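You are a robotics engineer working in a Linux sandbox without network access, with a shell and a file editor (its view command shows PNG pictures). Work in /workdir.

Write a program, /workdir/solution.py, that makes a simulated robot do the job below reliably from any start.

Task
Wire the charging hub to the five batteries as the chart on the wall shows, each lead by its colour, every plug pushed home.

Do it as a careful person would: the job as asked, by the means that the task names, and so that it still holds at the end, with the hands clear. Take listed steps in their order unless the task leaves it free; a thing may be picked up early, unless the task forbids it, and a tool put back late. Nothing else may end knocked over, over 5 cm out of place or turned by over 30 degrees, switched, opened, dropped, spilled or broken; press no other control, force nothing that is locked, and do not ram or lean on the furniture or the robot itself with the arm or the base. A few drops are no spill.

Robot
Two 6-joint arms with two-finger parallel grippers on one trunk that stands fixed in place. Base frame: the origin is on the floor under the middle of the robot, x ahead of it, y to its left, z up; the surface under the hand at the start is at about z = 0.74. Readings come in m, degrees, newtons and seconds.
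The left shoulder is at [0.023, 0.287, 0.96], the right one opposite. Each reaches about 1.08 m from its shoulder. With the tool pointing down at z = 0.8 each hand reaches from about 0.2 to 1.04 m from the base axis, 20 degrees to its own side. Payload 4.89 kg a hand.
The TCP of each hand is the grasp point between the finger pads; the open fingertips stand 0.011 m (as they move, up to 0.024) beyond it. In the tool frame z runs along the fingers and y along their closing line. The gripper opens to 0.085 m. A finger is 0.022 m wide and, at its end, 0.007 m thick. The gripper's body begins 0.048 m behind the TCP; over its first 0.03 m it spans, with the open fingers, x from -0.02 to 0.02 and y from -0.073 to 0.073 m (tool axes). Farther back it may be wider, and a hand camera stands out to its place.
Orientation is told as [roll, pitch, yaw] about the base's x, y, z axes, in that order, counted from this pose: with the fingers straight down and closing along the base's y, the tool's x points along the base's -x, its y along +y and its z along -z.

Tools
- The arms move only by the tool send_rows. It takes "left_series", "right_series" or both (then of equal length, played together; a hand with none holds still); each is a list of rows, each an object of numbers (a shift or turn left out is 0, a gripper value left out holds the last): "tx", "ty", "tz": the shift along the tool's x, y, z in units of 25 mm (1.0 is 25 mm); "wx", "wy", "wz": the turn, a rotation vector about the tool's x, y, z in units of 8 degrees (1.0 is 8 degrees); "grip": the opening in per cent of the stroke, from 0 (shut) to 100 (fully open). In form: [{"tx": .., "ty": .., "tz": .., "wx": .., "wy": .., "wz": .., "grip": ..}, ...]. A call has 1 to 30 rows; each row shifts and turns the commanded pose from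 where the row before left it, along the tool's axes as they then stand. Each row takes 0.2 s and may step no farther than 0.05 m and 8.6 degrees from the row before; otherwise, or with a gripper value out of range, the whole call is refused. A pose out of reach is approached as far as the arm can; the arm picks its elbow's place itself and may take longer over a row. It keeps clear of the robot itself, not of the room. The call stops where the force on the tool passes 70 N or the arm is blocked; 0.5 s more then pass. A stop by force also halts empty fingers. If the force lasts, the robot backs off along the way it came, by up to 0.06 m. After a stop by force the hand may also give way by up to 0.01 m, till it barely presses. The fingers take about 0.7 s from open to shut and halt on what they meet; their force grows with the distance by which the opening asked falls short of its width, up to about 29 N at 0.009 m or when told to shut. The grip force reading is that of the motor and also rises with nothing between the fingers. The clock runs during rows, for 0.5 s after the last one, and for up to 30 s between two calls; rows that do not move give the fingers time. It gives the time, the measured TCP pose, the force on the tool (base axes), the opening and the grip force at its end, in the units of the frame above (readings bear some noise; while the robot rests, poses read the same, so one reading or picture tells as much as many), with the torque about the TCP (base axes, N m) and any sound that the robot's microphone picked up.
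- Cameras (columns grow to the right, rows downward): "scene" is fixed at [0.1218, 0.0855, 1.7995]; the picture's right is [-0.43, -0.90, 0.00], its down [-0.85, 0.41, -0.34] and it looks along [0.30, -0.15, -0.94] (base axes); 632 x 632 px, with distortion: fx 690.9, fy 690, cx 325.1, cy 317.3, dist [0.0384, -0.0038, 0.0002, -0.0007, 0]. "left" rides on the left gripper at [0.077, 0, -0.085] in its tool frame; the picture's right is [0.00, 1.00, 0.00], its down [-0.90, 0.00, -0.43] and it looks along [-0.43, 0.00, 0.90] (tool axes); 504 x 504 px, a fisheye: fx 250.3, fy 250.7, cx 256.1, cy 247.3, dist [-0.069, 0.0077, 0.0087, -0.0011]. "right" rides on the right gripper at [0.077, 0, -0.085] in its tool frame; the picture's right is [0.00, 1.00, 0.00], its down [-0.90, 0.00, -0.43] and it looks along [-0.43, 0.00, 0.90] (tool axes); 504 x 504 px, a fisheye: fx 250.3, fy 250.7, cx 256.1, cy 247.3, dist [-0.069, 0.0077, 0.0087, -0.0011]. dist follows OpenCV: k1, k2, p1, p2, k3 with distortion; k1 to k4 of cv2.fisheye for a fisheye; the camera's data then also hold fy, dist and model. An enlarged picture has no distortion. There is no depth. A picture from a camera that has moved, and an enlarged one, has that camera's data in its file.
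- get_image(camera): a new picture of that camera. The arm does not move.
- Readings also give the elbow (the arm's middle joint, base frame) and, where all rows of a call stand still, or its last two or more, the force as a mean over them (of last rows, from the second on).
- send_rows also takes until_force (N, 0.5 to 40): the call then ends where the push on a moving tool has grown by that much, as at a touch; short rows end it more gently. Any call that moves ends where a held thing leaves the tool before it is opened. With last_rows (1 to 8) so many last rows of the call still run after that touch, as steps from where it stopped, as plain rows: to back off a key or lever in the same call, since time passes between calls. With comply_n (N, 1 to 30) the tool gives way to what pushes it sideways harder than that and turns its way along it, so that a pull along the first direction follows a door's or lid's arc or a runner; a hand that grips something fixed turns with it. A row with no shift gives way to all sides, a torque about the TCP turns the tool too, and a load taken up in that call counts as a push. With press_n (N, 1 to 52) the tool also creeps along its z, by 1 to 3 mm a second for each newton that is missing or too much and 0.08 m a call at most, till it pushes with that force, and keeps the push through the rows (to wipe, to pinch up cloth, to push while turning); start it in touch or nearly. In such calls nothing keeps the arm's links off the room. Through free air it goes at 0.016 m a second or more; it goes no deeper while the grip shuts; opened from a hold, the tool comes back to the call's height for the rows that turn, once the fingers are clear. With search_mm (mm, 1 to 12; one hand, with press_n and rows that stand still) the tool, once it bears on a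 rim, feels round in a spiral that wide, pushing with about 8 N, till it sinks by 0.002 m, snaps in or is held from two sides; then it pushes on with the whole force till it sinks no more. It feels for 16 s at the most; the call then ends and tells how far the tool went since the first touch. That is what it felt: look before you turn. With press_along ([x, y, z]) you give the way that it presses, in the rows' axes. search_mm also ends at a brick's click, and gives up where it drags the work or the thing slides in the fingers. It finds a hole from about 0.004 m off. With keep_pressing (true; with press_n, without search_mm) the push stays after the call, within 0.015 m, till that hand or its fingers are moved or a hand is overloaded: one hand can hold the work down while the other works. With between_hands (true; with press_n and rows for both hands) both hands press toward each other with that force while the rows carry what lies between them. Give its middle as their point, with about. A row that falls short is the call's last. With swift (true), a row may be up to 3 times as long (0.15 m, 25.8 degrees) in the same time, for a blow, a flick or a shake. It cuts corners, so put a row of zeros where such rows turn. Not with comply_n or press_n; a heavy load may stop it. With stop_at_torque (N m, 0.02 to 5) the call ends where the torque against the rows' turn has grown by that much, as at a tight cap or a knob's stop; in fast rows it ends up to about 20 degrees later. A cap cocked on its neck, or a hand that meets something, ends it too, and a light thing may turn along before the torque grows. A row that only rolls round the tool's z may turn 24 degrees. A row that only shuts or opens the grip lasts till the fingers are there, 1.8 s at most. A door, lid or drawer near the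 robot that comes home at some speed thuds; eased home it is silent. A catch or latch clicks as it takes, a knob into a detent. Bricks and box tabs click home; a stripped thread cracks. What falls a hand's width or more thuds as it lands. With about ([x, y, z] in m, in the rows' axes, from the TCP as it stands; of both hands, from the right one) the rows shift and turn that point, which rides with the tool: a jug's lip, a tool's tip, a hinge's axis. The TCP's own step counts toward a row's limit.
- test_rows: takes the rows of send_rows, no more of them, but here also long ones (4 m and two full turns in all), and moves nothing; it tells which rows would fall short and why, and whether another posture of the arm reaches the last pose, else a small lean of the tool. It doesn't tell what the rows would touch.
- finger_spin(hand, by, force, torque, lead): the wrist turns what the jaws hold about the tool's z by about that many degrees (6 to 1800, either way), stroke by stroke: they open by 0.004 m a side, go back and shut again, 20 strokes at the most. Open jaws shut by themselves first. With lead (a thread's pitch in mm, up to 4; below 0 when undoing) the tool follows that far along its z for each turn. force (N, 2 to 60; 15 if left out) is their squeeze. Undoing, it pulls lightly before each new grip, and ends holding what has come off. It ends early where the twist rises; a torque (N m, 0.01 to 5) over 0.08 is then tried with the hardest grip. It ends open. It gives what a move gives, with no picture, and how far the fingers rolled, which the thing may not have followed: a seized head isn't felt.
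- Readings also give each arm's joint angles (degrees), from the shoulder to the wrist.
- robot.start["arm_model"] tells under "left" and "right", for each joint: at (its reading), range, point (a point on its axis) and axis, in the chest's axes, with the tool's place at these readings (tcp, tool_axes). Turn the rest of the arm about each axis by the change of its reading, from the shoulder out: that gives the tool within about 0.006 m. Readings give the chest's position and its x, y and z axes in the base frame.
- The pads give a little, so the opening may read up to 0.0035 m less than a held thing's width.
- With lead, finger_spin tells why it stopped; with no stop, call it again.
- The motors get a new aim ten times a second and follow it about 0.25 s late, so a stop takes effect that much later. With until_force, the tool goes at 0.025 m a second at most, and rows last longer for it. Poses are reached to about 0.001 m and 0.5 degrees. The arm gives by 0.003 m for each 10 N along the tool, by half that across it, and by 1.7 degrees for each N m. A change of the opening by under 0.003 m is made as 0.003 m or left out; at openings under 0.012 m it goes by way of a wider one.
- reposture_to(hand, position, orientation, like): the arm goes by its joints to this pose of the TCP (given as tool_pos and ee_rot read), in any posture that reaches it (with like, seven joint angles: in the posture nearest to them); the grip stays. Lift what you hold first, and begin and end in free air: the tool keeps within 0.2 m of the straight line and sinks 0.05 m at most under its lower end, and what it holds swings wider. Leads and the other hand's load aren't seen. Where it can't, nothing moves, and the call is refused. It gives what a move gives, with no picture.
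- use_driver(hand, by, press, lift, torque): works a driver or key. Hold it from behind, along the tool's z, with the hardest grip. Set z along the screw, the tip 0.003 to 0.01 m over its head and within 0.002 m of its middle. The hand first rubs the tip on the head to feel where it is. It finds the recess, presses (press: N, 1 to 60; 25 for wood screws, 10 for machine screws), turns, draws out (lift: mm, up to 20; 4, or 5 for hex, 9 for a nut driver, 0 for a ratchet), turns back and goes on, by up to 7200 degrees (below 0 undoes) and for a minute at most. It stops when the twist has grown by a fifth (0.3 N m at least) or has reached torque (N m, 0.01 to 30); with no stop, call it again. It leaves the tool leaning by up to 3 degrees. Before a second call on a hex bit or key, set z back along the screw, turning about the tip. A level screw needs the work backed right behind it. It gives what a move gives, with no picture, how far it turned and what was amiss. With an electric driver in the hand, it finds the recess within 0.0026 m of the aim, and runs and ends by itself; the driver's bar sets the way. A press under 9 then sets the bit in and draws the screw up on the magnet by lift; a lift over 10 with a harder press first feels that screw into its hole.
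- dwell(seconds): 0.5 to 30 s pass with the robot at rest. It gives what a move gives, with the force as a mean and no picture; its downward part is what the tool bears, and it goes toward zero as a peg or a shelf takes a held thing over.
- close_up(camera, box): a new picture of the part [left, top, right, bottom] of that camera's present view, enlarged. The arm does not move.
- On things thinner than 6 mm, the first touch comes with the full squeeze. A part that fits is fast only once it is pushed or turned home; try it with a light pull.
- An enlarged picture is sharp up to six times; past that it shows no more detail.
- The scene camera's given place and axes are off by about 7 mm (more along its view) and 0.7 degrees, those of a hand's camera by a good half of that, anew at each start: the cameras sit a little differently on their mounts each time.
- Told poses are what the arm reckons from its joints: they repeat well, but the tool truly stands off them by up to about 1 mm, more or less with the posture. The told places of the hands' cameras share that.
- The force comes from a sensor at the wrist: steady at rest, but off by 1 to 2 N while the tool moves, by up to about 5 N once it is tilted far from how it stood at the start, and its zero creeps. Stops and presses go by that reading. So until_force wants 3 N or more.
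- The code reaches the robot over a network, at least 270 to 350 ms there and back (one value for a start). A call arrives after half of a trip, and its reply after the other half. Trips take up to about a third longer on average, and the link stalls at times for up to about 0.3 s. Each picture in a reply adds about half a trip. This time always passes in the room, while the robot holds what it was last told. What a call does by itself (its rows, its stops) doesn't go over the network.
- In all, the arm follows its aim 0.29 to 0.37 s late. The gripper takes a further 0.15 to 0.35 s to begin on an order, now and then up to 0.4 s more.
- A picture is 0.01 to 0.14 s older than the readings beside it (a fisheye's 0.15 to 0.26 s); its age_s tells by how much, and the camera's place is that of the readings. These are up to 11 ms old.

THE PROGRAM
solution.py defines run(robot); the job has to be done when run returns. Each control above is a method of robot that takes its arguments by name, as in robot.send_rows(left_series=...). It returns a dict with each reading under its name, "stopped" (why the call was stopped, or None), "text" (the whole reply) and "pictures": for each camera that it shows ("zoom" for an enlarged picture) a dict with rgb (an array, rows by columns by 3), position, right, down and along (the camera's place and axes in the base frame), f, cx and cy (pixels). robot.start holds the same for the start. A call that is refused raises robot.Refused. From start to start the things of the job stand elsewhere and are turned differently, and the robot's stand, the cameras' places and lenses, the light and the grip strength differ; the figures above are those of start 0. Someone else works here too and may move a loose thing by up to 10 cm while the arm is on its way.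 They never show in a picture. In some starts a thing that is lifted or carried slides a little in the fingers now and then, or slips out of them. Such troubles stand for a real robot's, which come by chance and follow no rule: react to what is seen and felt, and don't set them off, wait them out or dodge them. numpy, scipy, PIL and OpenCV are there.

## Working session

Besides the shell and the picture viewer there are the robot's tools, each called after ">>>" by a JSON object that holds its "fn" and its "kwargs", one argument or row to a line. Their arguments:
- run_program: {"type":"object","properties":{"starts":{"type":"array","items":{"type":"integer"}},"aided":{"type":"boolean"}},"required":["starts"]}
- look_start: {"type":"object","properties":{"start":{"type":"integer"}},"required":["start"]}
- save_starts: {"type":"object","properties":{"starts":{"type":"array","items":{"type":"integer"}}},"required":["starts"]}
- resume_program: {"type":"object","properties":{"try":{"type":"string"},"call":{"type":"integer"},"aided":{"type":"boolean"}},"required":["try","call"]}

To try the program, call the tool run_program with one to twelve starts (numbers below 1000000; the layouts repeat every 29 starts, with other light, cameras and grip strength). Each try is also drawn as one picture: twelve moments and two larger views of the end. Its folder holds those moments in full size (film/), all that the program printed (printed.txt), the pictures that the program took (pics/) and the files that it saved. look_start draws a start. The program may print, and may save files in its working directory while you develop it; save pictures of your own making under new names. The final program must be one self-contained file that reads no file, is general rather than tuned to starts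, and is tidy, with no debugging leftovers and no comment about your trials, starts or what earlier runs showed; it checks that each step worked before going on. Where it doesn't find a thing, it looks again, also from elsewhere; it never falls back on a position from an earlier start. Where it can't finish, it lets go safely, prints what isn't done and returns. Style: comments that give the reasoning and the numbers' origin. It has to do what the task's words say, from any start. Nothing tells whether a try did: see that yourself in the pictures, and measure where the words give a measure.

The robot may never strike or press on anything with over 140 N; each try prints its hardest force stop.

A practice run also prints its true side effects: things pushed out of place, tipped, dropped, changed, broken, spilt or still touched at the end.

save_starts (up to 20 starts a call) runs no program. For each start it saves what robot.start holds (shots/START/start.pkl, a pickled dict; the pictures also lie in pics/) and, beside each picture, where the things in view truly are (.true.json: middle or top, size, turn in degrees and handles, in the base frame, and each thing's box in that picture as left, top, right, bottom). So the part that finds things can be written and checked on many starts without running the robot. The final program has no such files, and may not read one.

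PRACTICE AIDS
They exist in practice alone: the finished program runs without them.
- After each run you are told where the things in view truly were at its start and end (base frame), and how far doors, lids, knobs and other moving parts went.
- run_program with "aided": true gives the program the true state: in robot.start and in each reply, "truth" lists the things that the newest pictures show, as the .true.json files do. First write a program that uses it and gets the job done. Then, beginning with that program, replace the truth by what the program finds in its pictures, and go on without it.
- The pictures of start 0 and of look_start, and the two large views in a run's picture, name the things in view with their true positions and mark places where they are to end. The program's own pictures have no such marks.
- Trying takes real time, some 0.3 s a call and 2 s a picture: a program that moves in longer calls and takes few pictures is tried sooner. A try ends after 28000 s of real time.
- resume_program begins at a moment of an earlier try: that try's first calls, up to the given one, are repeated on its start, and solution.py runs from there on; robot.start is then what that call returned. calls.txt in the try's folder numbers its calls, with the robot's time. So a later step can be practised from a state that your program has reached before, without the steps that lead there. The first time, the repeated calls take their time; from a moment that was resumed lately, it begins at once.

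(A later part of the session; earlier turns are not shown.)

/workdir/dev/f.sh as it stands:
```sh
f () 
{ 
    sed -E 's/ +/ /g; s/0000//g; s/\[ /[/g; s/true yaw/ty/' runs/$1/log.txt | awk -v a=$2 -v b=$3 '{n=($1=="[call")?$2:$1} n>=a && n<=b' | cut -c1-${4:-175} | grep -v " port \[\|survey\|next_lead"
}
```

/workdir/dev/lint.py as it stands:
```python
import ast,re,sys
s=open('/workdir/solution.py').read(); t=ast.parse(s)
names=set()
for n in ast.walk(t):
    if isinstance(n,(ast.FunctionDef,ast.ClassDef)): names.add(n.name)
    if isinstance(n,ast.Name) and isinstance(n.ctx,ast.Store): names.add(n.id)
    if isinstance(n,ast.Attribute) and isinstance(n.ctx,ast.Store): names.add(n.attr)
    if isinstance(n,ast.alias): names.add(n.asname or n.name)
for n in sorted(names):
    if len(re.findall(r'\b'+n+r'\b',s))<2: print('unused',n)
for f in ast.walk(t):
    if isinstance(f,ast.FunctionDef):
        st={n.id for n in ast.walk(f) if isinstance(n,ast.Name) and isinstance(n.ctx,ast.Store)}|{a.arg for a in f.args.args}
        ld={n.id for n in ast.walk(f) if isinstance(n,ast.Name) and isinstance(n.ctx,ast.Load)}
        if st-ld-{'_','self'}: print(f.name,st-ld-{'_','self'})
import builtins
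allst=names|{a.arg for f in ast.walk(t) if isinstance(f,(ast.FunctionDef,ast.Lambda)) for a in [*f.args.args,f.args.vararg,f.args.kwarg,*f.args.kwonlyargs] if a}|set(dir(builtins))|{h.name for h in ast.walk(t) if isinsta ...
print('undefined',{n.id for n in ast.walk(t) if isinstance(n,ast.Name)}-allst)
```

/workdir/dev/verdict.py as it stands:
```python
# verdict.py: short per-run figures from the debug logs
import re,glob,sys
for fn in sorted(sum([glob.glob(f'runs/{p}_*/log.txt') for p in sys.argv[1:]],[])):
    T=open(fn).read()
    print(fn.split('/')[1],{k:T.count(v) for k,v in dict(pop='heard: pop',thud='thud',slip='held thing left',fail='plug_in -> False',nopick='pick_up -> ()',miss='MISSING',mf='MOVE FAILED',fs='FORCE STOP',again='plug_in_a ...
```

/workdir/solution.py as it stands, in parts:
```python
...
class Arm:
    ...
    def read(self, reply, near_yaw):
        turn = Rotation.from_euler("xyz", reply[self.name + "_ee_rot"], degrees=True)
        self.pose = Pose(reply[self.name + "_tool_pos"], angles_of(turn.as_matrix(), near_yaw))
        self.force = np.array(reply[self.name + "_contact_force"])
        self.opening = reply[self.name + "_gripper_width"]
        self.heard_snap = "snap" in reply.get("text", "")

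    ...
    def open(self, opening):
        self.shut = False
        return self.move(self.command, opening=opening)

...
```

>>> {"fn": "run_program", "kwargs": {
  "starts": [174,175,176,177,178,179,180,181,187,191,193,194],
  "aided": true
}}

```text
start 174: the program ran to its end; ended at 426 s after 244 calls; force stops 0; side effects: none; picture: runs/052_start174/film.png
truly, at the start (base frame, m): red lead middle [0.41, 0.037, 0.742]; red wide plug middle [0.384, 0.31, 0.744], turned 6.0 degrees; red small plug middle [0.437, -0.235, 0.744], turned -174.0 degrees; blue lead middle [0.302, -0.145, 0.742]; blue wide plug middle [0.299, 0.129, 0.744], turned 0.0 degrees; blue small plug middle [0.302, -0.417, 0.744], turned -180.0 degrees; yellow lead middle [0.429, -0.079, 0.743]; yellow wide plug middle [0.415, 0.191, 0.744], turned 8.0 degrees; yellow small plug middle [0.426, -0.35, 0.744], turned -179.0 degrees; green lead middle [0.373, -0.151, 0.742]; green wide plug middle [0.346, 0.122, 0.744], turned 6.0 degrees; green small plug middle [0.401, -0.422, 0.744], turned -174.0 degrees; orange lead middle [0.312, 0.085, 0.743]; orange wide plug middle [0.326, 0.359, 0.744], turned -3.0 degrees; orange small plug middle [0.266, -0.181, 0.745], turned 157.0 degrees
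truly, at the end (base frame, m): red lead middle [0.382, -0.023, 0.752]; red wide plug middle [0.477, 0.171, 0.776], turned -90.0 degrees; red small plug middle [0.475, -0.215, 0.776], turned -90.0 degrees; blue lead middle [0.355, -0.024, 0.755]; blue wide plug middle [0.476, 0.133, 0.776], turned -90.0 degrees; blue small plug middle [0.475, -0.103, 0.776], turned -90.0 degrees; yellow lead middle [0.389, -0.115, 0.754]; yellow wide plug middle [0.477, 0.095, 0.776], turned -90.0 degrees; yellow small plug middle [0.475, -0.327, 0.776], turned -90.0 degrees; green lead middle [0.341, -0.039, 0.755]; green wide plug middle [0.477, 0.057, 0.776], turned -90.0 degrees; green small plug middle [0.475, -0.159, 0.776], turned -90.0 degrees; orange lead middle [0.355, -0.11, 0.754]; orange wide plug middle [0.477, 0.019, 0.776], turned -90.0 degrees; orange small plug middle [0.475, -0.271, 0.776], turned -90.0 degrees
home 10 steps 10 drags 0 tows 0 putdowns 0 asides 0 snaps 10 pops 0 failedmoves 0 real 1113

start 175: the program ran to its end; ended at 527 s after 300 calls; force stops 0; side effects: none; picture: runs/052_start175/film.png
truly, at the start (base frame, m): red lead middle [0.486, -0.007, 0.742]; red wide plug middle [0.48, 0.267, 0.744], turned 0.0 degrees; red small plug middle [0.495, -0.28, 0.746], turned -180.0 degrees; blue lead middle [0.401, -0.236, 0.743]; blue wide plug middle [0.417, 0.034, 0.744], turned -12.0 degrees; blue small plug middle [0.419, -0.508, 0.744], turned -178.0 degrees; yellow lead middle [0.528, -0.14, 0.743]; yellow wide plug middle [0.563, 0.131, 0.744], turned -8.0 degrees; yellow small plug middle [0.472, -0.407, 0.744], turned 161.0 degrees; green lead middle [0.519, -0.208, 0.743]; green wide plug middle [0.528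, 0.065, 0.744], turned -1.0 degrees; green small plug middle [0.481, -0.477, 0.744], turned 169.0 degrees; orange lead middle [0.378, 0.011, 0.742]; orange wide plug middle [0.357, 0.28, 0.744], turned 4.0 degrees; orange small plug middle [0.42, -0.254, 0.744], turned 178.0 degrees
truly, at the end (base frame, m): red lead middle [0.474, -0.067, 0.758]; red wide plug middle [0.576, 0.121, 0.776], turned -90.0 degrees; red small plug middle [0.575, -0.265, 0.776], turned -90.0 degrees; blue lead middle [0.443, -0.026, 0.755]; blue wide plug middle [0.576, 0.083, 0.776], turned -90.0 degrees; blue small plug middle [0.575, -0.153, 0.776], turned -90.0 degrees; yellow lead middle [0.494, -0.166, 0.751]; yellow wide plug middle [0.576, 0.045, 0.776], turned -90.0 degrees; yellow small plug middle [0.575, -0.377, 0.776], turned -90.0 degrees; green lead middle [0.452, -0.132, 0.755]; green wide plug middle [0.577, 0.007, 0.776], turned -90.0 degrees; green small plug middle [0.575, -0.209, 0.775], turned -90.0 degrees; orange lead middle [0.449, -0.18, 0.755]; orange wide plug middle [0.576, -0.031, 0.776], turned -90.0 degrees; orange small plug middle [0.575, -0.321, 0.775], turned -90.0 degrees
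home 10 steps 14 drags 1 tows 0 putdowns 2 asides 2 snaps 10 pops 0 failedmoves 0 real 1304

start 176: the program ran to its end; ended at 527 s after 296 calls; force stops 0; side effects: none; picture: runs/052_start176/film.png
truly, at the start (base frame, m): red lead middle [0.464, 0.058, 0.742]; red wide plug middle [0.485, 0.331, 0.744], turned -4.0 degrees; red small plug middle [0.444, -0.215, 0.744], turned 176.0 degrees; blue lead middle [0.276, -0.046, 0.742]; blue wide plug middle [0.261, 0.228, 0.744], turned 3.0 degrees; blue small plug middle [0.291, -0.319, 0.744], turned -177.0 degrees; yellow lead middle [0.429, -0.034, 0.742]; yellow wide plug middle [0.433, 0.241, 0.744], turned -1.0 degrees; yellow small plug middle [0.429, -0.307, 0.744], turned 178.0 degrees; green lead middle [0.39, -0.104, 0.742]; green wide plug middle [0.38, 0.17, 0.744], turned -5.0 degrees; green small plug middle [0.425, -0.374, 0.744], turned -166.0 degrees; orange lead middle [0.34, 0.07, 0.742]; orange wide plug middle [0.355, 0.344, 0.744], turned -3.0 degrees; orange small plug middle [0.325, -0.203, 0.744], turned 177.0 degrees
truly, at the end (base frame, m): red lead middle [0.376, 0.032, 0.751]; red wide plug middle [0.476, 0.221, 0.776], turned -90.0 degrees; red small plug middle [0.475, -0.165, 0.776], turned -90.0 degrees; blue lead middle [0.342, 0.063, 0.755]; blue wide plug middle [0.477, 0.183, 0.776], turned -90.0 degrees; blue small plug middle [0.475, -0.053, 0.775], turned -90.0 degrees; yellow lead middle [0.393, -0.066, 0.753]; yellow wide plug middle [0.476, 0.145, 0.776], turned -90.0 degrees; yellow small plug middle [0.475, -0.277, 0.776], turned -90.0 degrees; green lead middle [0.342, 0.001, 0.755]; green wide plug middle [0.476, 0.107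, 0.776], turned -90.0 degrees; green small plug middle [0.475, -0.109, 0.776], turned -90.0 degrees; orange lead middle [0.349, -0.074, 0.754]; orange wide plug middle [0.476, 0.069, 0.776], turned -90.0 degrees; orange small plug middle [0.475, -0.221, 0.776], turned -90.0 degrees
home 10 steps 11 drags 0 tows 0 putdowns 1 asides 0 snaps 10 pops 0 failedmoves 0 real 1273

start 177: the program ran to its end; ended at 524 s after 301 calls; force stops 0; side effects: none; picture: runs/052_start177/film.png
truly, at the start (base frame, m): red lead middle [0.354, 0.098, 0.743]; red wide plug middle [0.269, 0.359, 0.744], turned 19.0 degrees; red small plug middle [0.429, -0.165, 0.745], turned -169.0 degrees; blue lead middle [0.238, -0.135, 0.742]; blue wide plug middle [0.24, 0.14, 0.744], turned 0.0 degrees; blue small plug middle [0.237, -0.408, 0.744], turned 180.0 degrees; yellow lead middle [0.412, 0.014, 0.742]; yellow wide plug middle [0.424, 0.286, 0.744], turned -2.0 degrees; yellow small plug middle [0.392, -0.254, 0.744], turned -173.0 degrees; green lead middle [0.346, -0.063, 0.742]; green wide plug middle [0.307, 0.208, 0.744], turned 8.0 degrees; green small plug middle [0.384, -0.334, 0.744], turned -172.0 degrees; orange lead middle [0.262, 0.016, 0.743]; orange wide plug middle [0.334, 0.27, 0.746], turned -42.0 degrees; orange small plug middle [0.245, -0.255, 0.744], turned 174.0 degrees
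truly, at the end (base frame, m): red lead middle [0.325, -0.022, 0.753]; red wide plug middle [0.427, 0.171, 0.776], turned -90.0 degrees; red small plug middle [0.425, -0.215, 0.776], turned -90.0 degrees; blue lead middle [0.293, 0.014, 0.755]; blue wide plug middle [0.427, 0.133, 0.776], turned -90.0 degrees; blue small plug middle [0.425, -0.103, 0.776], turned -90.0 degrees; yellow lead middle [0.343, -0.112, 0.752]; yellow wide plug middle [0.427, 0.095, 0.776], turned -90.0 degrees; yellow small plug middle [0.425, -0.327, 0.776], turned -90.0 degrees; green lead middle [0.302, -0.087, 0.754]; green wide plug middle [0.427, 0.057, 0.776], turned -90.0 degrees; green small plug middle [0.425, -0.159, 0.776], turned -90.0 degrees; orange lead middle [0.299, -0.122, 0.754]; orange wide plug middle [0.427, 0.019, 0.776], turned -90.0 degrees; orange small plug middle [0.425, -0.271, 0.776], turned -90.0 degrees
home 10 steps 12 drags 2 tows 0 putdowns 2 asides 2 snaps 10 pops 0 failedmoves 0 real 1239
   [call 80 t 125.0] STOPPED stopped in row 1 (left hand): the held thing left the tool; the commanded pose is now the measured one

start 178: the program ran to its end; ended at 584 s after 340 calls; force stops 0; side effects: none; picture: runs/052_start178/film.png
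truly, at the start (base frame, m): red lead middle [0.563, 0.052, 0.742]; red wide plug middle [0.577, 0.326, 0.744], turned -5.0 degrees; red small plug middle [0.542, -0.221, 0.744], turned 177.0 degrees; blue lead middle [0.5, -0.195, 0.742]; blue wide plug middle [0.537, 0.077, 0.745], turned -7.0 degrees; blue small plug middle [0.454, -0.464, 0.744], turned 170.0 degrees; yellow lead middle [0.521, -0.053, 0.743]; yellow wide plug middle [0.505, 0.22, 0.744], turned 1.0 degrees; yellow small plug middle [0.536, -0.325, 0.744], turned -179.0 degrees; green lead middle [0.511, -0.06, 0.744]; green wide plug middle [0.53, 0.212, 0.744], turned -6.0 degrees; green small plug middle [0.481, -0.329, 0.747], turned -180.0 degrees; orange lead middle [0.425, -0.002, 0.742]; orange wide plug middle [0.428, 0.272, 0.744], turned 0.0 degrees; orange small plug middle [0.423, -0.276, 0.744], turned 180.0 degrees
truly, at the end (base frame, m): red lead middle [0.477, -0.016, 0.754]; red wide plug middle [0.576, 0.171, 0.776], turned -90.0 degrees; red small plug middle [0.575, -0.215, 0.776], turned -90.0 degrees; blue lead middle [0.488, -0.049, 0.761]; blue wide plug middle [0.576, 0.133, 0.776], turned -90.0 degrees; blue small plug middle [0.575, -0.103, 0.776], turned -90.0 degrees; yellow lead middle [0.488, -0.111, 0.758]; yellow wide plug middle [0.576, 0.095, 0.776], turned -89.0 degrees; yellow small plug middle [0.575, -0.327, 0.776], turned -91.0 degrees; green lead middle [0.481, -0.089, 0.753]; green wide plug middle [0.576, 0.057, 0.776], turned -90.0 degrees; green small plug middle [0.575, -0.159, 0.776], turned -90.0 degrees; orange lead middle [0.449, -0.127, 0.755]; orange wide plug middle [0.576, 0.019, 0.777], turned -90.0 degrees; orange small plug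 middle [0.575, -0.271, 0.776], turned -90.0 degrees
home 10 steps 20 drags 1 tows 2 putdowns 1 asides 1 snaps 10 pops 0 failedmoves 0 real 1356

start 179: the program ran to its end; ended at 523 s after 292 calls; force stops 0; side effects: none; picture: runs/052_start179/film.png
truly, at the start (base frame, m): red lead middle [0.529, -0.17, 0.743]; red wide plug middle [0.506, 0.104, 0.746], turned 10.0 degrees; red small plug middle [0.533, -0.443, 0.744], turned 178.0 degrees; blue lead middle [0.312, -0.053, 0.742]; blue wide plug middle [0.316, 0.221, 0.744], turned -1.0 degrees; blue small plug middle [0.308, -0.327, 0.744], turned 179.0 degrees; yellow lead middle [0.523, -0.053, 0.742]; yellow wide plug middle [0.529, 0.219, 0.744], turned -7.0 degrees; yellow small plug middle [0.521, -0.323, 0.744], turned -174.0 degrees; green lead middle [0.431, -0.222, 0.742]; green wide plug middle [0.394, 0.05, 0.744], turned 8.0 degrees; green small plug middle [0.468, -0.493, 0.744], turned -172.0 degrees; orange lead middle [0.361, -0.148, 0.742]; orange wide plug middle [0.346, 0.126, 0.744], turned 3.0 degrees; orange small plug middle [0.376, -0.421, 0.744], turned -177.0 degrees
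truly, at the end (base frame, m): red lead middle [0.43, -0.073, 0.751]; red wide plug middle [0.526, 0.121, 0.776], turned -90.0 degrees; red small plug middle [0.525, -0.265, 0.776], turned -90.0 degrees; blue lead middle [0.392, -0.036, 0.755]; blue wide plug middle [0.527, 0.083, 0.776], turned -90.0 degrees; blue small plug middle [0.525, -0.153, 0.775], turned -90.0 degrees; yellow lead middle [0.442, -0.162, 0.753]; yellow wide plug middle [0.526, 0.045, 0.776], turned -90.0 degrees; yellow small plug middle [0.525, -0.377, 0.776], turned -90.0 degrees; green lead middle [0.392, -0.115, 0.754]; green wide plug middle [0.526, 0.007, 0.776], turned -90.0 degrees; green small plug middle [0.525, -0.209, 0.776], turned -90.0 degrees; orange lead middle [0.399, -0.178, 0.754]; orange wide plug middle [0.527, -0.031, 0.776], turned -90.0 degrees; orange small plug middle [0.525, -0.321, 0.776], turned -90.0 degrees
home 10 steps 12 drags 2 tows 0 putdowns 1 asides 1 snaps 10 pops 0 failedmoves 0 real 1165
   [call 68 t 112.8] STOPPED stopped in row 1 (left hand): the held thing left the tool; the commanded pose is now the measured one
   [call 69 t 114.2] STOPPED stopped in row 1 (left hand): the held thing left the tool; the commanded pose is now the measured one

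start 180: the program ran to its end; ended at 480 s after 268 calls; force stops 0; side effects: none; picture: runs/052_start180/film.png
truly, at the start (base frame, m): red lead middle [0.499, -0.106, 0.742]; red wide plug middle [0.499, 0.168, 0.744], turned 0.0 degrees; red small plug middle [0.498, -0.38, 0.744], turned 180.0 degrees; blue lead middle [0.314, -0.269, 0.742]; blue wide plug middle [0.341, 0.001, 0.744], turned -13.0 degrees; blue small plug middle [0.323, -0.542, 0.744], turned -178.0 degrees; yellow lead middle [0.445, -0.149, 0.742]; yellow wide plug middle [0.459, 0.125, 0.744], turned -3.0 degrees; yellow small plug middle [0.431, -0.422, 0.744], turned 177.0 degrees; green lead middle [0.337, -0.179, 0.744]; green wide plug middle [0.313, 0.085, 0.744], turned -15.0 degrees; green small plug middle [0.348, -0.446, 0.744], turned -177.0 degrees; orange lead middle [0.364, -0.072, 0.742]; orange wide plug middle [0.375, 0.202, 0.744], turned -2.0 degrees; orange small plug middle [0.353, -0.345, 0.744], turned 178.0 degrees
truly, at the end (base frame, m): red lead middle [0.426, -0.122, 0.752]; red wide plug middle [0.526, 0.071, 0.776], turned -90.0 degrees; red small plug middle [0.525, -0.315, 0.776], turned -90.0 degrees; blue lead middle [0.392, -0.083, 0.755]; blue wide plug middle [0.526, 0.033, 0.776], turned -90.0 degrees; blue small plug middle [0.525, -0.203, 0.775], turned -90.0 degrees; yellow lead middle [0.441, -0.216, 0.754]; yellow wide plug middle [0.527, -0.005, 0.776], turned -90.0 degrees; yellow small plug middle [0.525, -0.427, 0.776], turned -90.0 degrees; green lead middle [0.391, -0.155, 0.754]; green wide plug middle [0.527, -0.043, 0.776], turned -90.0 degrees; green small plug middle [0.525, -0.259, 0.776],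 turned -90.0 degrees; orange lead middle [0.4, -0.23, 0.755]; orange wide plug middle [0.527, -0.081, 0.776], turned -90.0 degrees; orange small plug middle [0.525, -0.371, 0.776], turned -90.0 degrees
home 10 steps 10 drags 0 tows 0 putdowns 0 asides 0 snaps 10 pops 0 failedmoves 0 real 1174

start 181: the program ran to its end; ended at 532 s after 317 calls; force stops 0; side effects: none; picture: runs/052_start181/film.png
truly, at the start (base frame, m): red lead middle [0.42, 0.002, 0.742]; red wide plug middle [0.424, 0.277, 0.744], turned -1.0 degrees; red small plug middle [0.409, -0.27, 0.744], turned 174.0 degrees; blue lead middle [0.21, 0.007, 0.742]; blue wide plug middle [0.21, 0.281, 0.744], turned 0.0 degrees; blue small plug middle [0.211, -0.267, 0.744], turned -180.0 degrees; yellow lead middle [0.408, 0.108, 0.742]; yellow wide plug middle [0.411, 0.382, 0.744], turned 0.0 degrees; yellow small plug middle [0.408, -0.166, 0.744], turned 180.0 degrees; green lead middle [0.377, -0.072, 0.742]; green wide plug middle [0.387, 0.202, 0.744], turned -2.0 degrees; green small plug middle [0.367, -0.345, 0.744], turned 178.0 degrees; orange lead middle [0.321, 0.163, 0.742]; orange wide plug middle [0.325, 0.437, 0.744], turned -1.0 degrees; orange small plug middle [0.317, -0.111, 0.744], turned 179.0 degrees
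truly, at the end (base frame, m): red lead middle [0.325, 0.078, 0.753]; red wide plug middle [0.427, 0.271, 0.776], turned -90.0 degrees; red small plug middle [0.425, -0.115, 0.776], turned -90.0 degrees; blue lead middle [0.293, 0.114, 0.755]; blue wide plug middle [0.427, 0.233, 0.776], turned -90.0 degrees; blue small plug middle [0.425, -0.003, 0.776], turned -90.0 degrees; yellow lead middle [0.342, -0.017, 0.753]; yellow wide plug middle [0.426, 0.195, 0.776], turned -90.0 degrees; yellow small plug middle [0.425, -0.227, 0.776], turned -90.0 degrees; green lead middle [0.309, 0.009, 0.757]; green wide plug middle [0.426, 0.157, 0.776], turned -90.0 degrees; green small plug middle [0.425, -0.059, 0.776], turned -90.0 degrees; orange lead middle [0.303, -0.041, 0.753]; orange wide plug middle [0.427, 0.119, 0.776], turned -90.0 degrees; orange small plug middle [0.425, -0.171, 0.776], turned -90.0 degrees
home 10 steps 16 drags 2 tows 0 putdowns 3 asides 3 snaps 10 pops 0 failedmoves 0 real 1333

start 187: the program ran to its end; ended at 526 s after 295 calls; force stops 0; side effects: none; picture: runs/052_start187/film.png
truly, at the start (base frame, m): red lead middle [0.354, -0.028, 0.742]; red wide plug middle [0.346, 0.247, 0.744], turned 2.0 degrees; red small plug middle [0.361, -0.301, 0.744], turned -178.0 degrees; blue lead middle [0.3, -0.249, 0.742]; blue wide plug middle [0.248, 0.019, 0.745], turned 23.0 degrees; blue small plug middle [0.336, -0.52, 0.744], turned -173.0 degrees; yellow lead middle [0.424, -0.118, 0.742]; yellow wide plug middle [0.422, 0.157, 0.744], turned 0.0 degrees; yellow small plug middle [0.427, -0.391, 0.744], turned -180.0 degrees; green lead middle [0.31, -0.135, 0.743]; green wide plug middle [0.269,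 0.136, 0.745], turned 8.0 degrees; green small plug middle [0.351, -0.405, 0.744], turned -172.0 degrees; orange lead middle [0.272, -0.024, 0.742]; orange wide plug middle [0.286, 0.25, 0.744], turned -3.0 degrees; orange small plug middle [0.257, -0.297, 0.744], turned 177.0 degrees
truly, at the end (base frame, m): red lead middle [0.377, -0.119, 0.753]; red wide plug middle [0.476, 0.071, 0.776], turned -90.0 degrees; red small plug middle [0.475, -0.315, 0.776], turned -90.0 degrees; blue lead middle [0.348, -0.106, 0.754]; blue wide plug middle [0.476, 0.033, 0.776], turned -90.0 degrees; blue small plug middle [0.475, -0.203, 0.776], turned -90.0 degrees; yellow lead middle [0.392, -0.215, 0.753]; yellow wide plug middle [0.477, -0.005, 0.776], turned -90.0 degrees; yellow small plug middle [0.475, -0.427, 0.776], turned -90.0 degrees; green lead middle [0.341, -0.149, 0.754]; green wide plug middle [0.476, -0.043, 0.776], turned -90.0 degrees; green small plug middle [0.475, -0.259, 0.776], turned -90.0 degrees; orange lead middle [0.349, -0.23, 0.755]; orange wide plug middle [0.477, -0.081, 0.776], turned -90.0 degrees; orange small plug middle [0.475, -0.371, 0.776], turned -90.0 degrees
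home 10 steps 14 drags 0 tows 0 putdowns 3 asides 3 snaps 10 pops 0 failedmoves 0 real 1212

start 191: the program ran to its end; ended at 481 s after 291 calls; force stops 0; side effects: none; picture: runs/052_start191/film.png
truly, at the start (base frame, m): red lead middle [0.362, 0.097, 0.743]; red wide plug middle [0.334, 0.368, 0.744], turned 4.0 degrees; red small plug middle [0.395, -0.173, 0.744], turned -175.0 degrees; blue lead middle [0.251, -0.03, 0.742]; blue wide plug middle [0.233, 0.244, 0.744], turned 9.0 degrees; blue small plug middle [0.263, -0.303, 0.744], turned -178.0 degrees; yellow lead middle [0.35, 0.021, 0.743]; yellow wide plug middle [0.372, 0.294, 0.744], turned -7.0 degrees; yellow small plug middle [0.329, -0.251, 0.744], turned 175.0 degrees; green lead middle [0.344, 0.111, 0.743]; green wide plug middle [0.398, 0.378, 0.744], turned -8.0 degrees; green small plug middle [0.303, -0.157, 0.744], turned 169.0 degrees; orange lead middle [0.259, 0.134, 0.742]; orange wide plug middle [0.24, 0.406, 0.744], turned 8.0 degrees; orange small plug middle [0.268, -0.138, 0.744], turned 178.0 degrees
truly, at the end (base frame, m): red lead middle [0.325, 0.078, 0.753]; red wide plug middle [0.427, 0.271, 0.776], turned -90.0 degrees; red small plug middle [0.425, -0.115, 0.776], turned -90.0 degrees; blue lead middle [0.31, 0.078, 0.757]; blue wide plug middle [0.427, 0.233, 0.776], turned -90.0 degrees; blue small plug middle [0.425, -0.003, 0.776], turned -90.0 degrees; yellow lead middle [0.344, -0.01, 0.753]; yellow wide plug middle [0.427, 0.195, 0.776], turned -90.0 degrees; yellow small plug middle [0.425, -0.227, 0.776], turned -90.0 degrees; green lead middle [0.307, 0.028, 0.754]; green wide plug middle [0.426, 0.157, 0.776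], turned -90.0 degrees; green small plug middle [0.425, -0.059, 0.776], turned -90.0 degrees; orange lead middle [0.301, -0.024, 0.752]; orange wide plug middle [0.426, 0.119, 0.777], turned -90.0 degrees; orange small plug middle [0.425, -0.171, 0.775], turned -90.0 degrees
home 10 steps 13 drags 0 tows 0 putdowns 1 asides 1 snaps 10 pops 0 failedmoves 0 real 1190

start 193: the program ran to its end; ended at 544 s after 317 calls; force stops 0; side effects: none; picture: runs/052_start193/film.png
truly, at the start (base frame, m): red lead middle [0.416, 0.021, 0.742]; red wide plug middle [0.422, 0.296, 0.744], turned -1.0 degrees; red small plug middle [0.411, -0.252, 0.744], turned 180.0 degrees; blue lead middle [0.325, -0.126, 0.742]; blue wide plug middle [0.318, 0.148, 0.744], turned 2.0 degrees; blue small plug middle [0.333, -0.399, 0.744], turned -178.0 degrees; yellow lead middle [0.472, -0.128, 0.742]; yellow wide plug middle [0.476, 0.146, 0.745], turned 6.0 degrees; yellow small plug middle [0.461, -0.401, 0.744], turned 178.0 degrees; green lead middle [0.51, 0.003, 0.743]; green wide plug middle [0.5, 0.277, 0.744], turned 2.0 degrees; green small plug middle [0.519, -0.27, 0.744], turned -178.0 degrees; orange lead middle [0.477, 0.084, 0.742]; orange wide plug middle [0.533, 0.351, 0.744], turned -11.0 degrees; orange small plug middle [0.437, -0.184, 0.744], turned -178.0 degrees
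truly, at the end (base frame, m): red lead middle [0.428, -0.033, 0.754]; red wide plug middle [0.527, 0.171, 0.776], turned -90.0 degrees; red small plug middle [0.525, -0.215, 0.776], turned -90.0 degrees; blue lead middle [0.393, 0.014, 0.755]; blue wide plug middle [0.527, 0.133, 0.776], turned -90.0 degrees; blue small plug middle [0.525, -0.103, 0.776], turned -90.0 degrees; yellow lead middle [0.445, -0.116, 0.752]; yellow wide plug middle [0.526, 0.095, 0.776], turned -90.0 degrees; yellow small plug middle [0.525, -0.327, 0.776], turned -90.0 degrees; green lead middle [0.4, -0.065, 0.752]; green wide plug middle [0.526, 0.057, 0.775], turned -90.0 degrees; green small plug middle [0.525, -0.159, 0.776], turned -90.0 degrees; orange lead middle [0.409, -0.099, 0.758]; orange wide plug middle [0.527, 0.019, 0.776], turned -90.0 degrees; orange small plug middle [0.525, -0.271, 0.776], turned -90.0 degrees
home 10 steps 16 drags 1 tows 1 putdowns 2 asides 2 snaps 10 pops 0 failedmoves 0 real 1282

start 194: the program ran to its end; ended at 636 s after 353 calls; force stops 0; side effects: none; picture: runs/052_start194/film.png
truly, at the start (base frame, m): red lead middle [0.368, 0.091, 0.742]; red wide plug middle [0.358, 0.364, 0.744], turned 3.0 degrees; red small plug middle [0.333, -0.174, 0.744], turned 159.0 degrees; blue lead middle [0.267, -0.037, 0.742]; blue wide plug middle [0.267, 0.237, 0.744], turned 0.0 degrees; blue small plug middle [0.268, -0.311, 0.744], turned -180.0 degrees; yellow lead middle [0.421, -0.064, 0.743]; yellow wide plug middle [0.41, 0.193, 0.744], turned -25.0 degrees; yellow small plug middle [0.418, -0.327, 0.744], turned 169.0 degrees; green lead middle [0.421, 0.016, 0.742]; green wide plug middle [0.452,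 0.289, 0.744], turned -7.0 degrees; green small plug middle [0.39, -0.255, 0.744], turned 173.0 degrees; orange lead middle [0.31, 0.084, 0.742]; orange wide plug middle [0.305, 0.358, 0.744], turned 1.0 degrees; orange small plug middle [0.302, -0.189, 0.744], turned 173.0 degrees
truly, at the end (base frame, m): red lead middle [0.377, 0.033, 0.754]; red wide plug middle [0.476, 0.221, 0.776], turned -90.0 degrees; red small plug middle [0.475, -0.165, 0.776], turned -90.0 degrees; blue lead middle [0.343, 0.065, 0.754]; blue wide plug middle [0.476, 0.183, 0.776], turned -90.0 degrees; blue small plug middle [0.475, -0.053, 0.776], turned -90.0 degrees; yellow lead middle [0.391, -0.067, 0.754]; yellow wide plug middle [0.476, 0.145, 0.776], turned -90.0 degrees; yellow small plug middle [0.475, -0.277, 0.776], turned -90.0 degrees; green lead middle [0.36, -0.038, 0.753]; green wide plug middle [0.476, 0.107, 0.776], turned -90.0 degrees; green small plug middle [0.475, -0.109, 0.776], turned -89.0 degrees; orange lead middle [0.349, -0.078, 0.754]; orange wide plug middle [0.477, 0.069, 0.776], turned -90.0 degrees; orange small plug middle [0.475, -0.221, 0.776], turned -90.0 degrees
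home 10 steps 21 drags 0 tows 2 putdowns 1 asides 0 snaps 10 pops 0 failedmoves 0 real 1399
```

```bash
cd /workdir; cp -r dev/src dev/src_052; python dev/verdict.py 052 | tr '\n' ';'; echo; cat dev/src/p2_station.py; dev/build.sh; python dev/lint.py; wc -l solution.py; grep -n -i -E "debug|trial|layout|start [0-9]|earlier run|pickle|open\(['\"]|truth" solution.py; grep -n "print(" solution.py
```

```text
052_start174 {};052_start175 {'nopick': 1};052_start176 {'fail': 1};052_start177 {'slip': 1};052_start178 {'nopick': 3};052_start179 {'slip': 2};052_start180 {};052_start181 {};052_start187 {'nopick': 1};052_start191 {'again': 1};052_start193 {'nopick': 1};052_start194 {'fail': 1, 'nopick': 3};
# --- Hub, batteries and chart ------------------------------------------------
def spot_station(view, kind):
    """The middle port's rough place, from the station's outline seen from above.

    Hub and batteries are both colder in colour than the bench; the hub is also
    darker, the batteries are lighter, with dark gaps between them.
    """
    length, depth, height = kind.box
    centre, resolution = np.array([0.55, 0.0, BENCH_GUESS + height]), 0.002
    top = view.rectify(centre, -Y, -X, (1.3, 0.5), resolution).astype(np.float32) + 4
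    a, b = plane_grid((length + 0.04, depth + 0.04), resolution)
    inside = (abs(a) < length / 2) & (abs(b) < depth / 2)
    cells = abs((a + kind.pitch / 2) % kind.pitch - kind.pitch / 2) < depth / 2
    shade = np.where(inside, np.where(cells & (kind is SMALL), 0.5, -1.0), 0.0)
    pairs = ((np.log(top.mean(2)), shade), (np.log(top[..., 0] / top[..., 2]), -1.0 * inside))
    score, (right, down) = best_match(sum(
        cv2.matchTemplate(picture, cv2.GaussianBlur(pattern.astype(np.float32), (0, 0), 1.5),
                          cv2.TM_CCOEFF_NORMED) for picture, pattern in pairs) / 2)
    if score < 0.45:
        return None
    return (centre - (right * Y + down * X) * resolution
            - depth / 2 * X + (PORT_HEIGHT - height) * Z)


def port_scores(view, kind, centre, reach, resolution, margin=0.003):
    """How well a port fits at each place of the face within reach of a point."""
    size = np.array(kind.frame) + 2 * margin
    a, b = plane_grid(size, resolution)
    pattern = np.full(a.shape, kind.shades[0], np.float32)
    for (width, height), shade in zip((kind.frame, kind.hole), kind.shades[1:]):
        cover = (((width / 2 - abs(a)) / resolution + 0.5).clip(0, 1)
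                 * ((height / 2 - abs(b)) / resolution + 0.5).clip(0, 1))
        pattern += (cover * (shade - pattern)).astype(np.float32)
    blur = max(0.7 * view.pixel_size(centre), 0.00025) / resolution
    pattern = cv2.GaussianBlur(pattern, (0, 0), blur, sigmaY=1.4 * blur)
    face = view.rectify(centre, -Y, -Z, size + 2 * np.array(reach), resolution)
    return cv2.matchTemplate(face.astype(np.float32).mean(2), pattern, cv2.TM_CCOEFF_NORMED)


def find_port(view, kind, guess, reach, margin=0.003):
    """The port's middle on the plane of the guess, or None."""
    resolution = max(0.6 * view.pixel_size(guess), 0.0001)
    score, place = best_match(port_scores(view, kind, guess, (reach, reach), resolution, margin))
    if score < 0.7 or max(abs(place)) * resolution > reach - 0.0003:
        return None
    return guess - (place[0] * Y + place[1] * Z) * resolution


def row_of_ports(kind, middle, yaw=0.0):
    """The five ports from left to right."""
    return middle + np.arange(2, -3, -1)[:, None] * kind.pitch * turned(yaw)[:, 1]


def find_port_row(view, kind, guess):
    """The middle port's place where five ports fit at once, or None.

    The guess may be more than a pitch off.  If it is off in depth as well, the
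    row looks too long or too short on its plane, so several scales are tried.
    """
    resolution = 0.0004
    scores = port_scores(view, kind, guess, (2 * kind.pitch + 0.09, 0.025), resolution)
    scores = cv2.dilate(scores, np.ones((5, 7), np.uint8))
    best_score, middle = 0.55, None
    for scale in np.linspace(0.88, 1.12, 25):
        pitch = round(scale * kind.pitch / resolution)
        span = scores.shape[1] - 4 * pitch
        score, (right, down) = best_match(
            np.min([scores[:, i * pitch:i * pitch + span] for i in range(5)], axis=0))
        if score > best_score:
            seen = guess - (right * Y + down * Z) * resolution
            best_score, middle = score, view.origin + (seen - view.origin) / scale
    return middle


def adjust_ports(views, kind, middle):
    """Ports and the camera's mount error that agree best with all views, or None."""
    guess = np.concatenate([np.zeros(6), middle, [0.0]])    # mount error, middle port, yaw
    sightings = []

    def misfit(values):
        ports = row_of_ports(kind, values[6:9], values[9])
        parts = [values[:3] / 0.004, values[3:6] / 0.007]   # the mount's stated error
        for view, numbers, pixels in sightings:
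            error = View(view.picture, values[:6]).project(ports[numbers]) - pixels
            parts.append(error.ravel() * view.pixel_size(middle) / 0.00015)
        return np.concatenate(parts)

    for reach in (0.014, 0.003):    # the second pass looks where the first one points
        sightings.clear()
        for view in views:
            view = View(view.picture, guess[:6])
            found = {number: find_port(view, kind, port, reach)
                     for number, port in enumerate(row_of_ports(kind, guess[6:9], guess[9]))}
            numbers = [number for number, port in found.items() if port is not None]
            if numbers:
                sightings.append((view, numbers, view.project([found[n] for n in numbers])))
        if len(sightings) < 4 or len({n for _, numbers, _ in sightings for n in numbers}) < 5:
            return None
        fit = least_squares(misfit, guess, x_scale=[0.001] * 9 + [0.1], loss="soft_l1")
        guess = fit.x
    if np.percentile(abs(fit.fun), 75) > 4:     # 0.6 mm
        return None
    return row_of_ports(kind, guess[6:9], guess[9]), guess[:6]


def read_chart(view, centre):
    """{(colour, kind): port number} as drawn on the wall; empty if it isn't clear.

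    Each colour's line ends in a plug symbol under a hub port at the top and in
    one over a battery at the bottom.  Both rows run from left to right, as the
    labels on hub and batteries do, so a symbol's rank in its row is its port.
    """
    resolution = 0.001
    wall = view.rectify(centre, -Y, -Z, (0.6, 0.26), resolution)
    ends = {kind: {} for kind in KINDS}
    for colour, strength in colour_strengths(wall, view.bench_chroma).items():
        # The symbols are 14 mm and more across; this removes lines and specks.
        solid = cv2.morphologyEx((strength > 0.6).astype(np.uint8), cv2.MORPH_OPEN,
                                 np.ones((10, 10), np.uint8))
        _, _, boxes, middles = cv2.connectedComponentsWithStats(solid)
        symbols = sorted((tuple(m[::-1]) for m, box in zip(middles[1:], boxes[1:])
                          if box[cv2.CC_STAT_AREA] < 900))
        if len(symbols) < 2:
            return {}
        ends[WIDE][colour], ends[SMALL][colour] = symbols[0], symbols[-1]
    chart = {}
    for kind, symbols in ends.items():
        order = sorted(symbols, key=lambda colour: symbols[colour][1])
        heights, places = np.array([symbols[colour] for colour in order]).T
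        gaps = np.diff(places)
        if np.ptp(heights) > 0.3 * gaps.mean() or np.ptp(gaps) > 0.3 * gaps.mean():
            return {}       # not five evenly spaced symbols on one line
        chart.update({(colour, kind): number for number, colour in enumerate(order)})
    return chart


presses {'top'}
undefined set()
1806 solution.py
1802:        print(f"Stopped early: {reason}.")
1805:                print(f"Not done: the {colour} lead's {kind.name} plug is not home in its port.")
```

```bash
cd /workdir; . dev/f.sh; grep -n "plug_in_again <" runs/052_start191/log.txt | cut -c1-150; n=$(grep "plug_in_again <" runs/052_start191/log.txt | awk '{print $4" "$5}' | tr -d '<'); echo $n; sed -E 's/ +/ /g; s/0000//g; s/\[ /[/g' runs/052_start191/log.txt | grep -A14 "plug_in [a-z]* <$n" | cut -c1-170
```

```text
197: 260  427.5 plug_in_again <blue small [425.6  -6.2 774.5] a[10.1 -0.2  2.5]>
blue small
 179 304.6 plug_in right <blue small [5.9 0. -22.6] a[-0.1 6.2 0.6]>
 182 308.6 carry -> True <[404.4 -0.7 798. ] [-0.2 -6.2 -0.6]>
 183 308.6 fit v043_measure_hold <blue small [411. -3. 775.1] a[-0.3 5.8 -0.4]> 0.7600 moved [1.1 0.5 -0.4] err [1. -0. 0.1] true yaw 0. tilt 89 (0.7700, 0.7800)
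 183 308.6 port [0. 0.08 -0.03]
 184 310.4 True tip [-5.8 0. 0.1] [-0.1 -12. 0.2] F [0.9 -0.1 -1.4] 0.0135
 185 311.5 True tip [-3. 0.1 -0.3] [-0.1 -11.9 0.2] F [0.9 -0.9 -2. ] 0.0135
 186 314.2 12 False tip [2.3 0.3 -0. ] [-0.2 -12. -0. ] F [0.6 -0.7 -1.4] 0.0135
 187 318.3 31 False tip [9.7 0.3 -1.7] [0.1 -12. -1.6] F [-25.8 -0.3 0.3] 0.0135
 188 319.4 True tip [9.8 0.2 -1.7] [0. -11.8 -1.6] F [0.1 0. -2.2] 0.0135
 189 320.9 6 False tip [9.7 0.3 -1.7] [0.1 -11.8 -1.6] F [1.1 -0.2 -1.1] 0.0135
 191 324.3 plug_in -> True
 194 326.6 survey v045 real 862 oW(-202,405,99) oS(-175,-139,-81) 
 194 326.6 next_lead -> (<orange wide [240.5 405.2 746.3] a[99. 0. 0.]>, <orange small [266.9 -139. 746.3] a[-81. 0. -0.]>)
 194 326.6 move_aside <orange wide [240.5 405.2 746.3] a[99. 0. 0.]>
 197 332.3 loose v046_examine <orange wide [239.7 406.9 744.8] a[98.1 0.1 0. ]> 0.8900 err [-0.2 0.4 0.8] true yaw 98. tilt 90 (0.7400, 0.7490)
--
 268 450.2 plug_in right <blue small [5.4 -0. -19. ] a[0. -0.2 2.6]>
 271 454.2 carry -> True <[405.5 -3.2 794.4] [-0.3 0.2 -2.6]>
 272 454.2 fit v063_measure_hold <blue small [409.1 -3.4 775.5] a[0.1 -0.1 0.3]> 0.7400 moved [-0.9 0.4 -0.1] err [1.1 -0.4 -0.5] true yaw 0. tilt 90 (0.7710, 0.7810)
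 272 454.2 port [0. 0.13 -0.01]
 273 456.0 True tip [-6.1 -0.1 0. ] [-0.6 0.2 -3.1] F [1.2 0.6 -1.6] 0.0132
 274 457.1 True tip [-3.1 -0. -0.4] [-0.7 0.2 -3.1] F [1.4 0.3 -1.1] 0.0132
 275 459.9 12 False tip [2.6 0.2 -0.3] [-0.6 0.2 -3.1] F [1.9 1.3 -1.6] 0.0132
 [call 276 t 463.7] ['heard: snap']
 276 463.7 31 False tip [6.2 0.3 -0.3] [-0.2 0.2 -3.1] F [-0.9 -0.1 0.4] 0.0127
 278 467.1 plug_in -> True
 278 467.1 plug_in_again -> None
 278 467.1 inspect
 281 471.7 fit v064_check_port <red wide [427.9 271.7 777.1] a[-0.9 -0.2 1.8]> 0.8600 moved [4.2 -0.4 0.5] err [0.4 0.7 1.1] true yaw 0. tilt 90 (0.7710, 0.7810)
 282 471.7 fit v065_check_port <blue wide [427.6 233.9 777.1] a[-0.5 1. 2.1]> 0.7000 moved [4. -0. 0.6] err [0.1 0.9 1.1] true yaw 0. tilt 90 (0.7710, 0.7810)
 283 471.7 fit v066_check_port <yellow wide [427.4 195.8 777.2] a[-0.2 0.1 1.6]> 0.9000 moved [4. -0.1 0.5] err [-0.1 0.8 1.2] true yaw 0. tilt 90 (0.7710, 0.7810)
```

```bash
cd /workdir; wc -l solution.py; ls; ls dev | head -50; python -c "import ast;ast.parse(open('solution.py').read());print('ok')"; grep -n "log.txt\|open(\|imwrite\|truth" solution.py
```

```text
1806 solution.py
__pycache__
dev
montage.py
pics
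runs
shots
solution.py
start0
v
brief.sh
build.sh
cover.py
dbg.py
dbg0.py
e1.py
e10.py
e11.py
e12.py
e13.py
e14.py
e2.py
e3.py
e4.py
e5.py
e6.py
e7.py
e8.py
e9.py
exp1.py
exphead.py
explib.py
f.sh
lint.py
mkresume.sh
mont.py
off.py
order.py
pushes.py
resume.py
resume_tpl.py
shapes.py
short.sh
slips.py
src
src_011
src_013
src_023
src_030
src_032
src_034
src_042
src_043
src_045
src_049
src_051
src_052
stations.pkl
sub.py
t1.py
ok
290:    def open(self, opening):
1365:                            arm.open(hold.opening)
1397:        if any(arm.open(width) for _ in range(3)) and arm.opening < width + 0.001:
1408:        arm.open(opening)
1524:        arm.open(opening)
```

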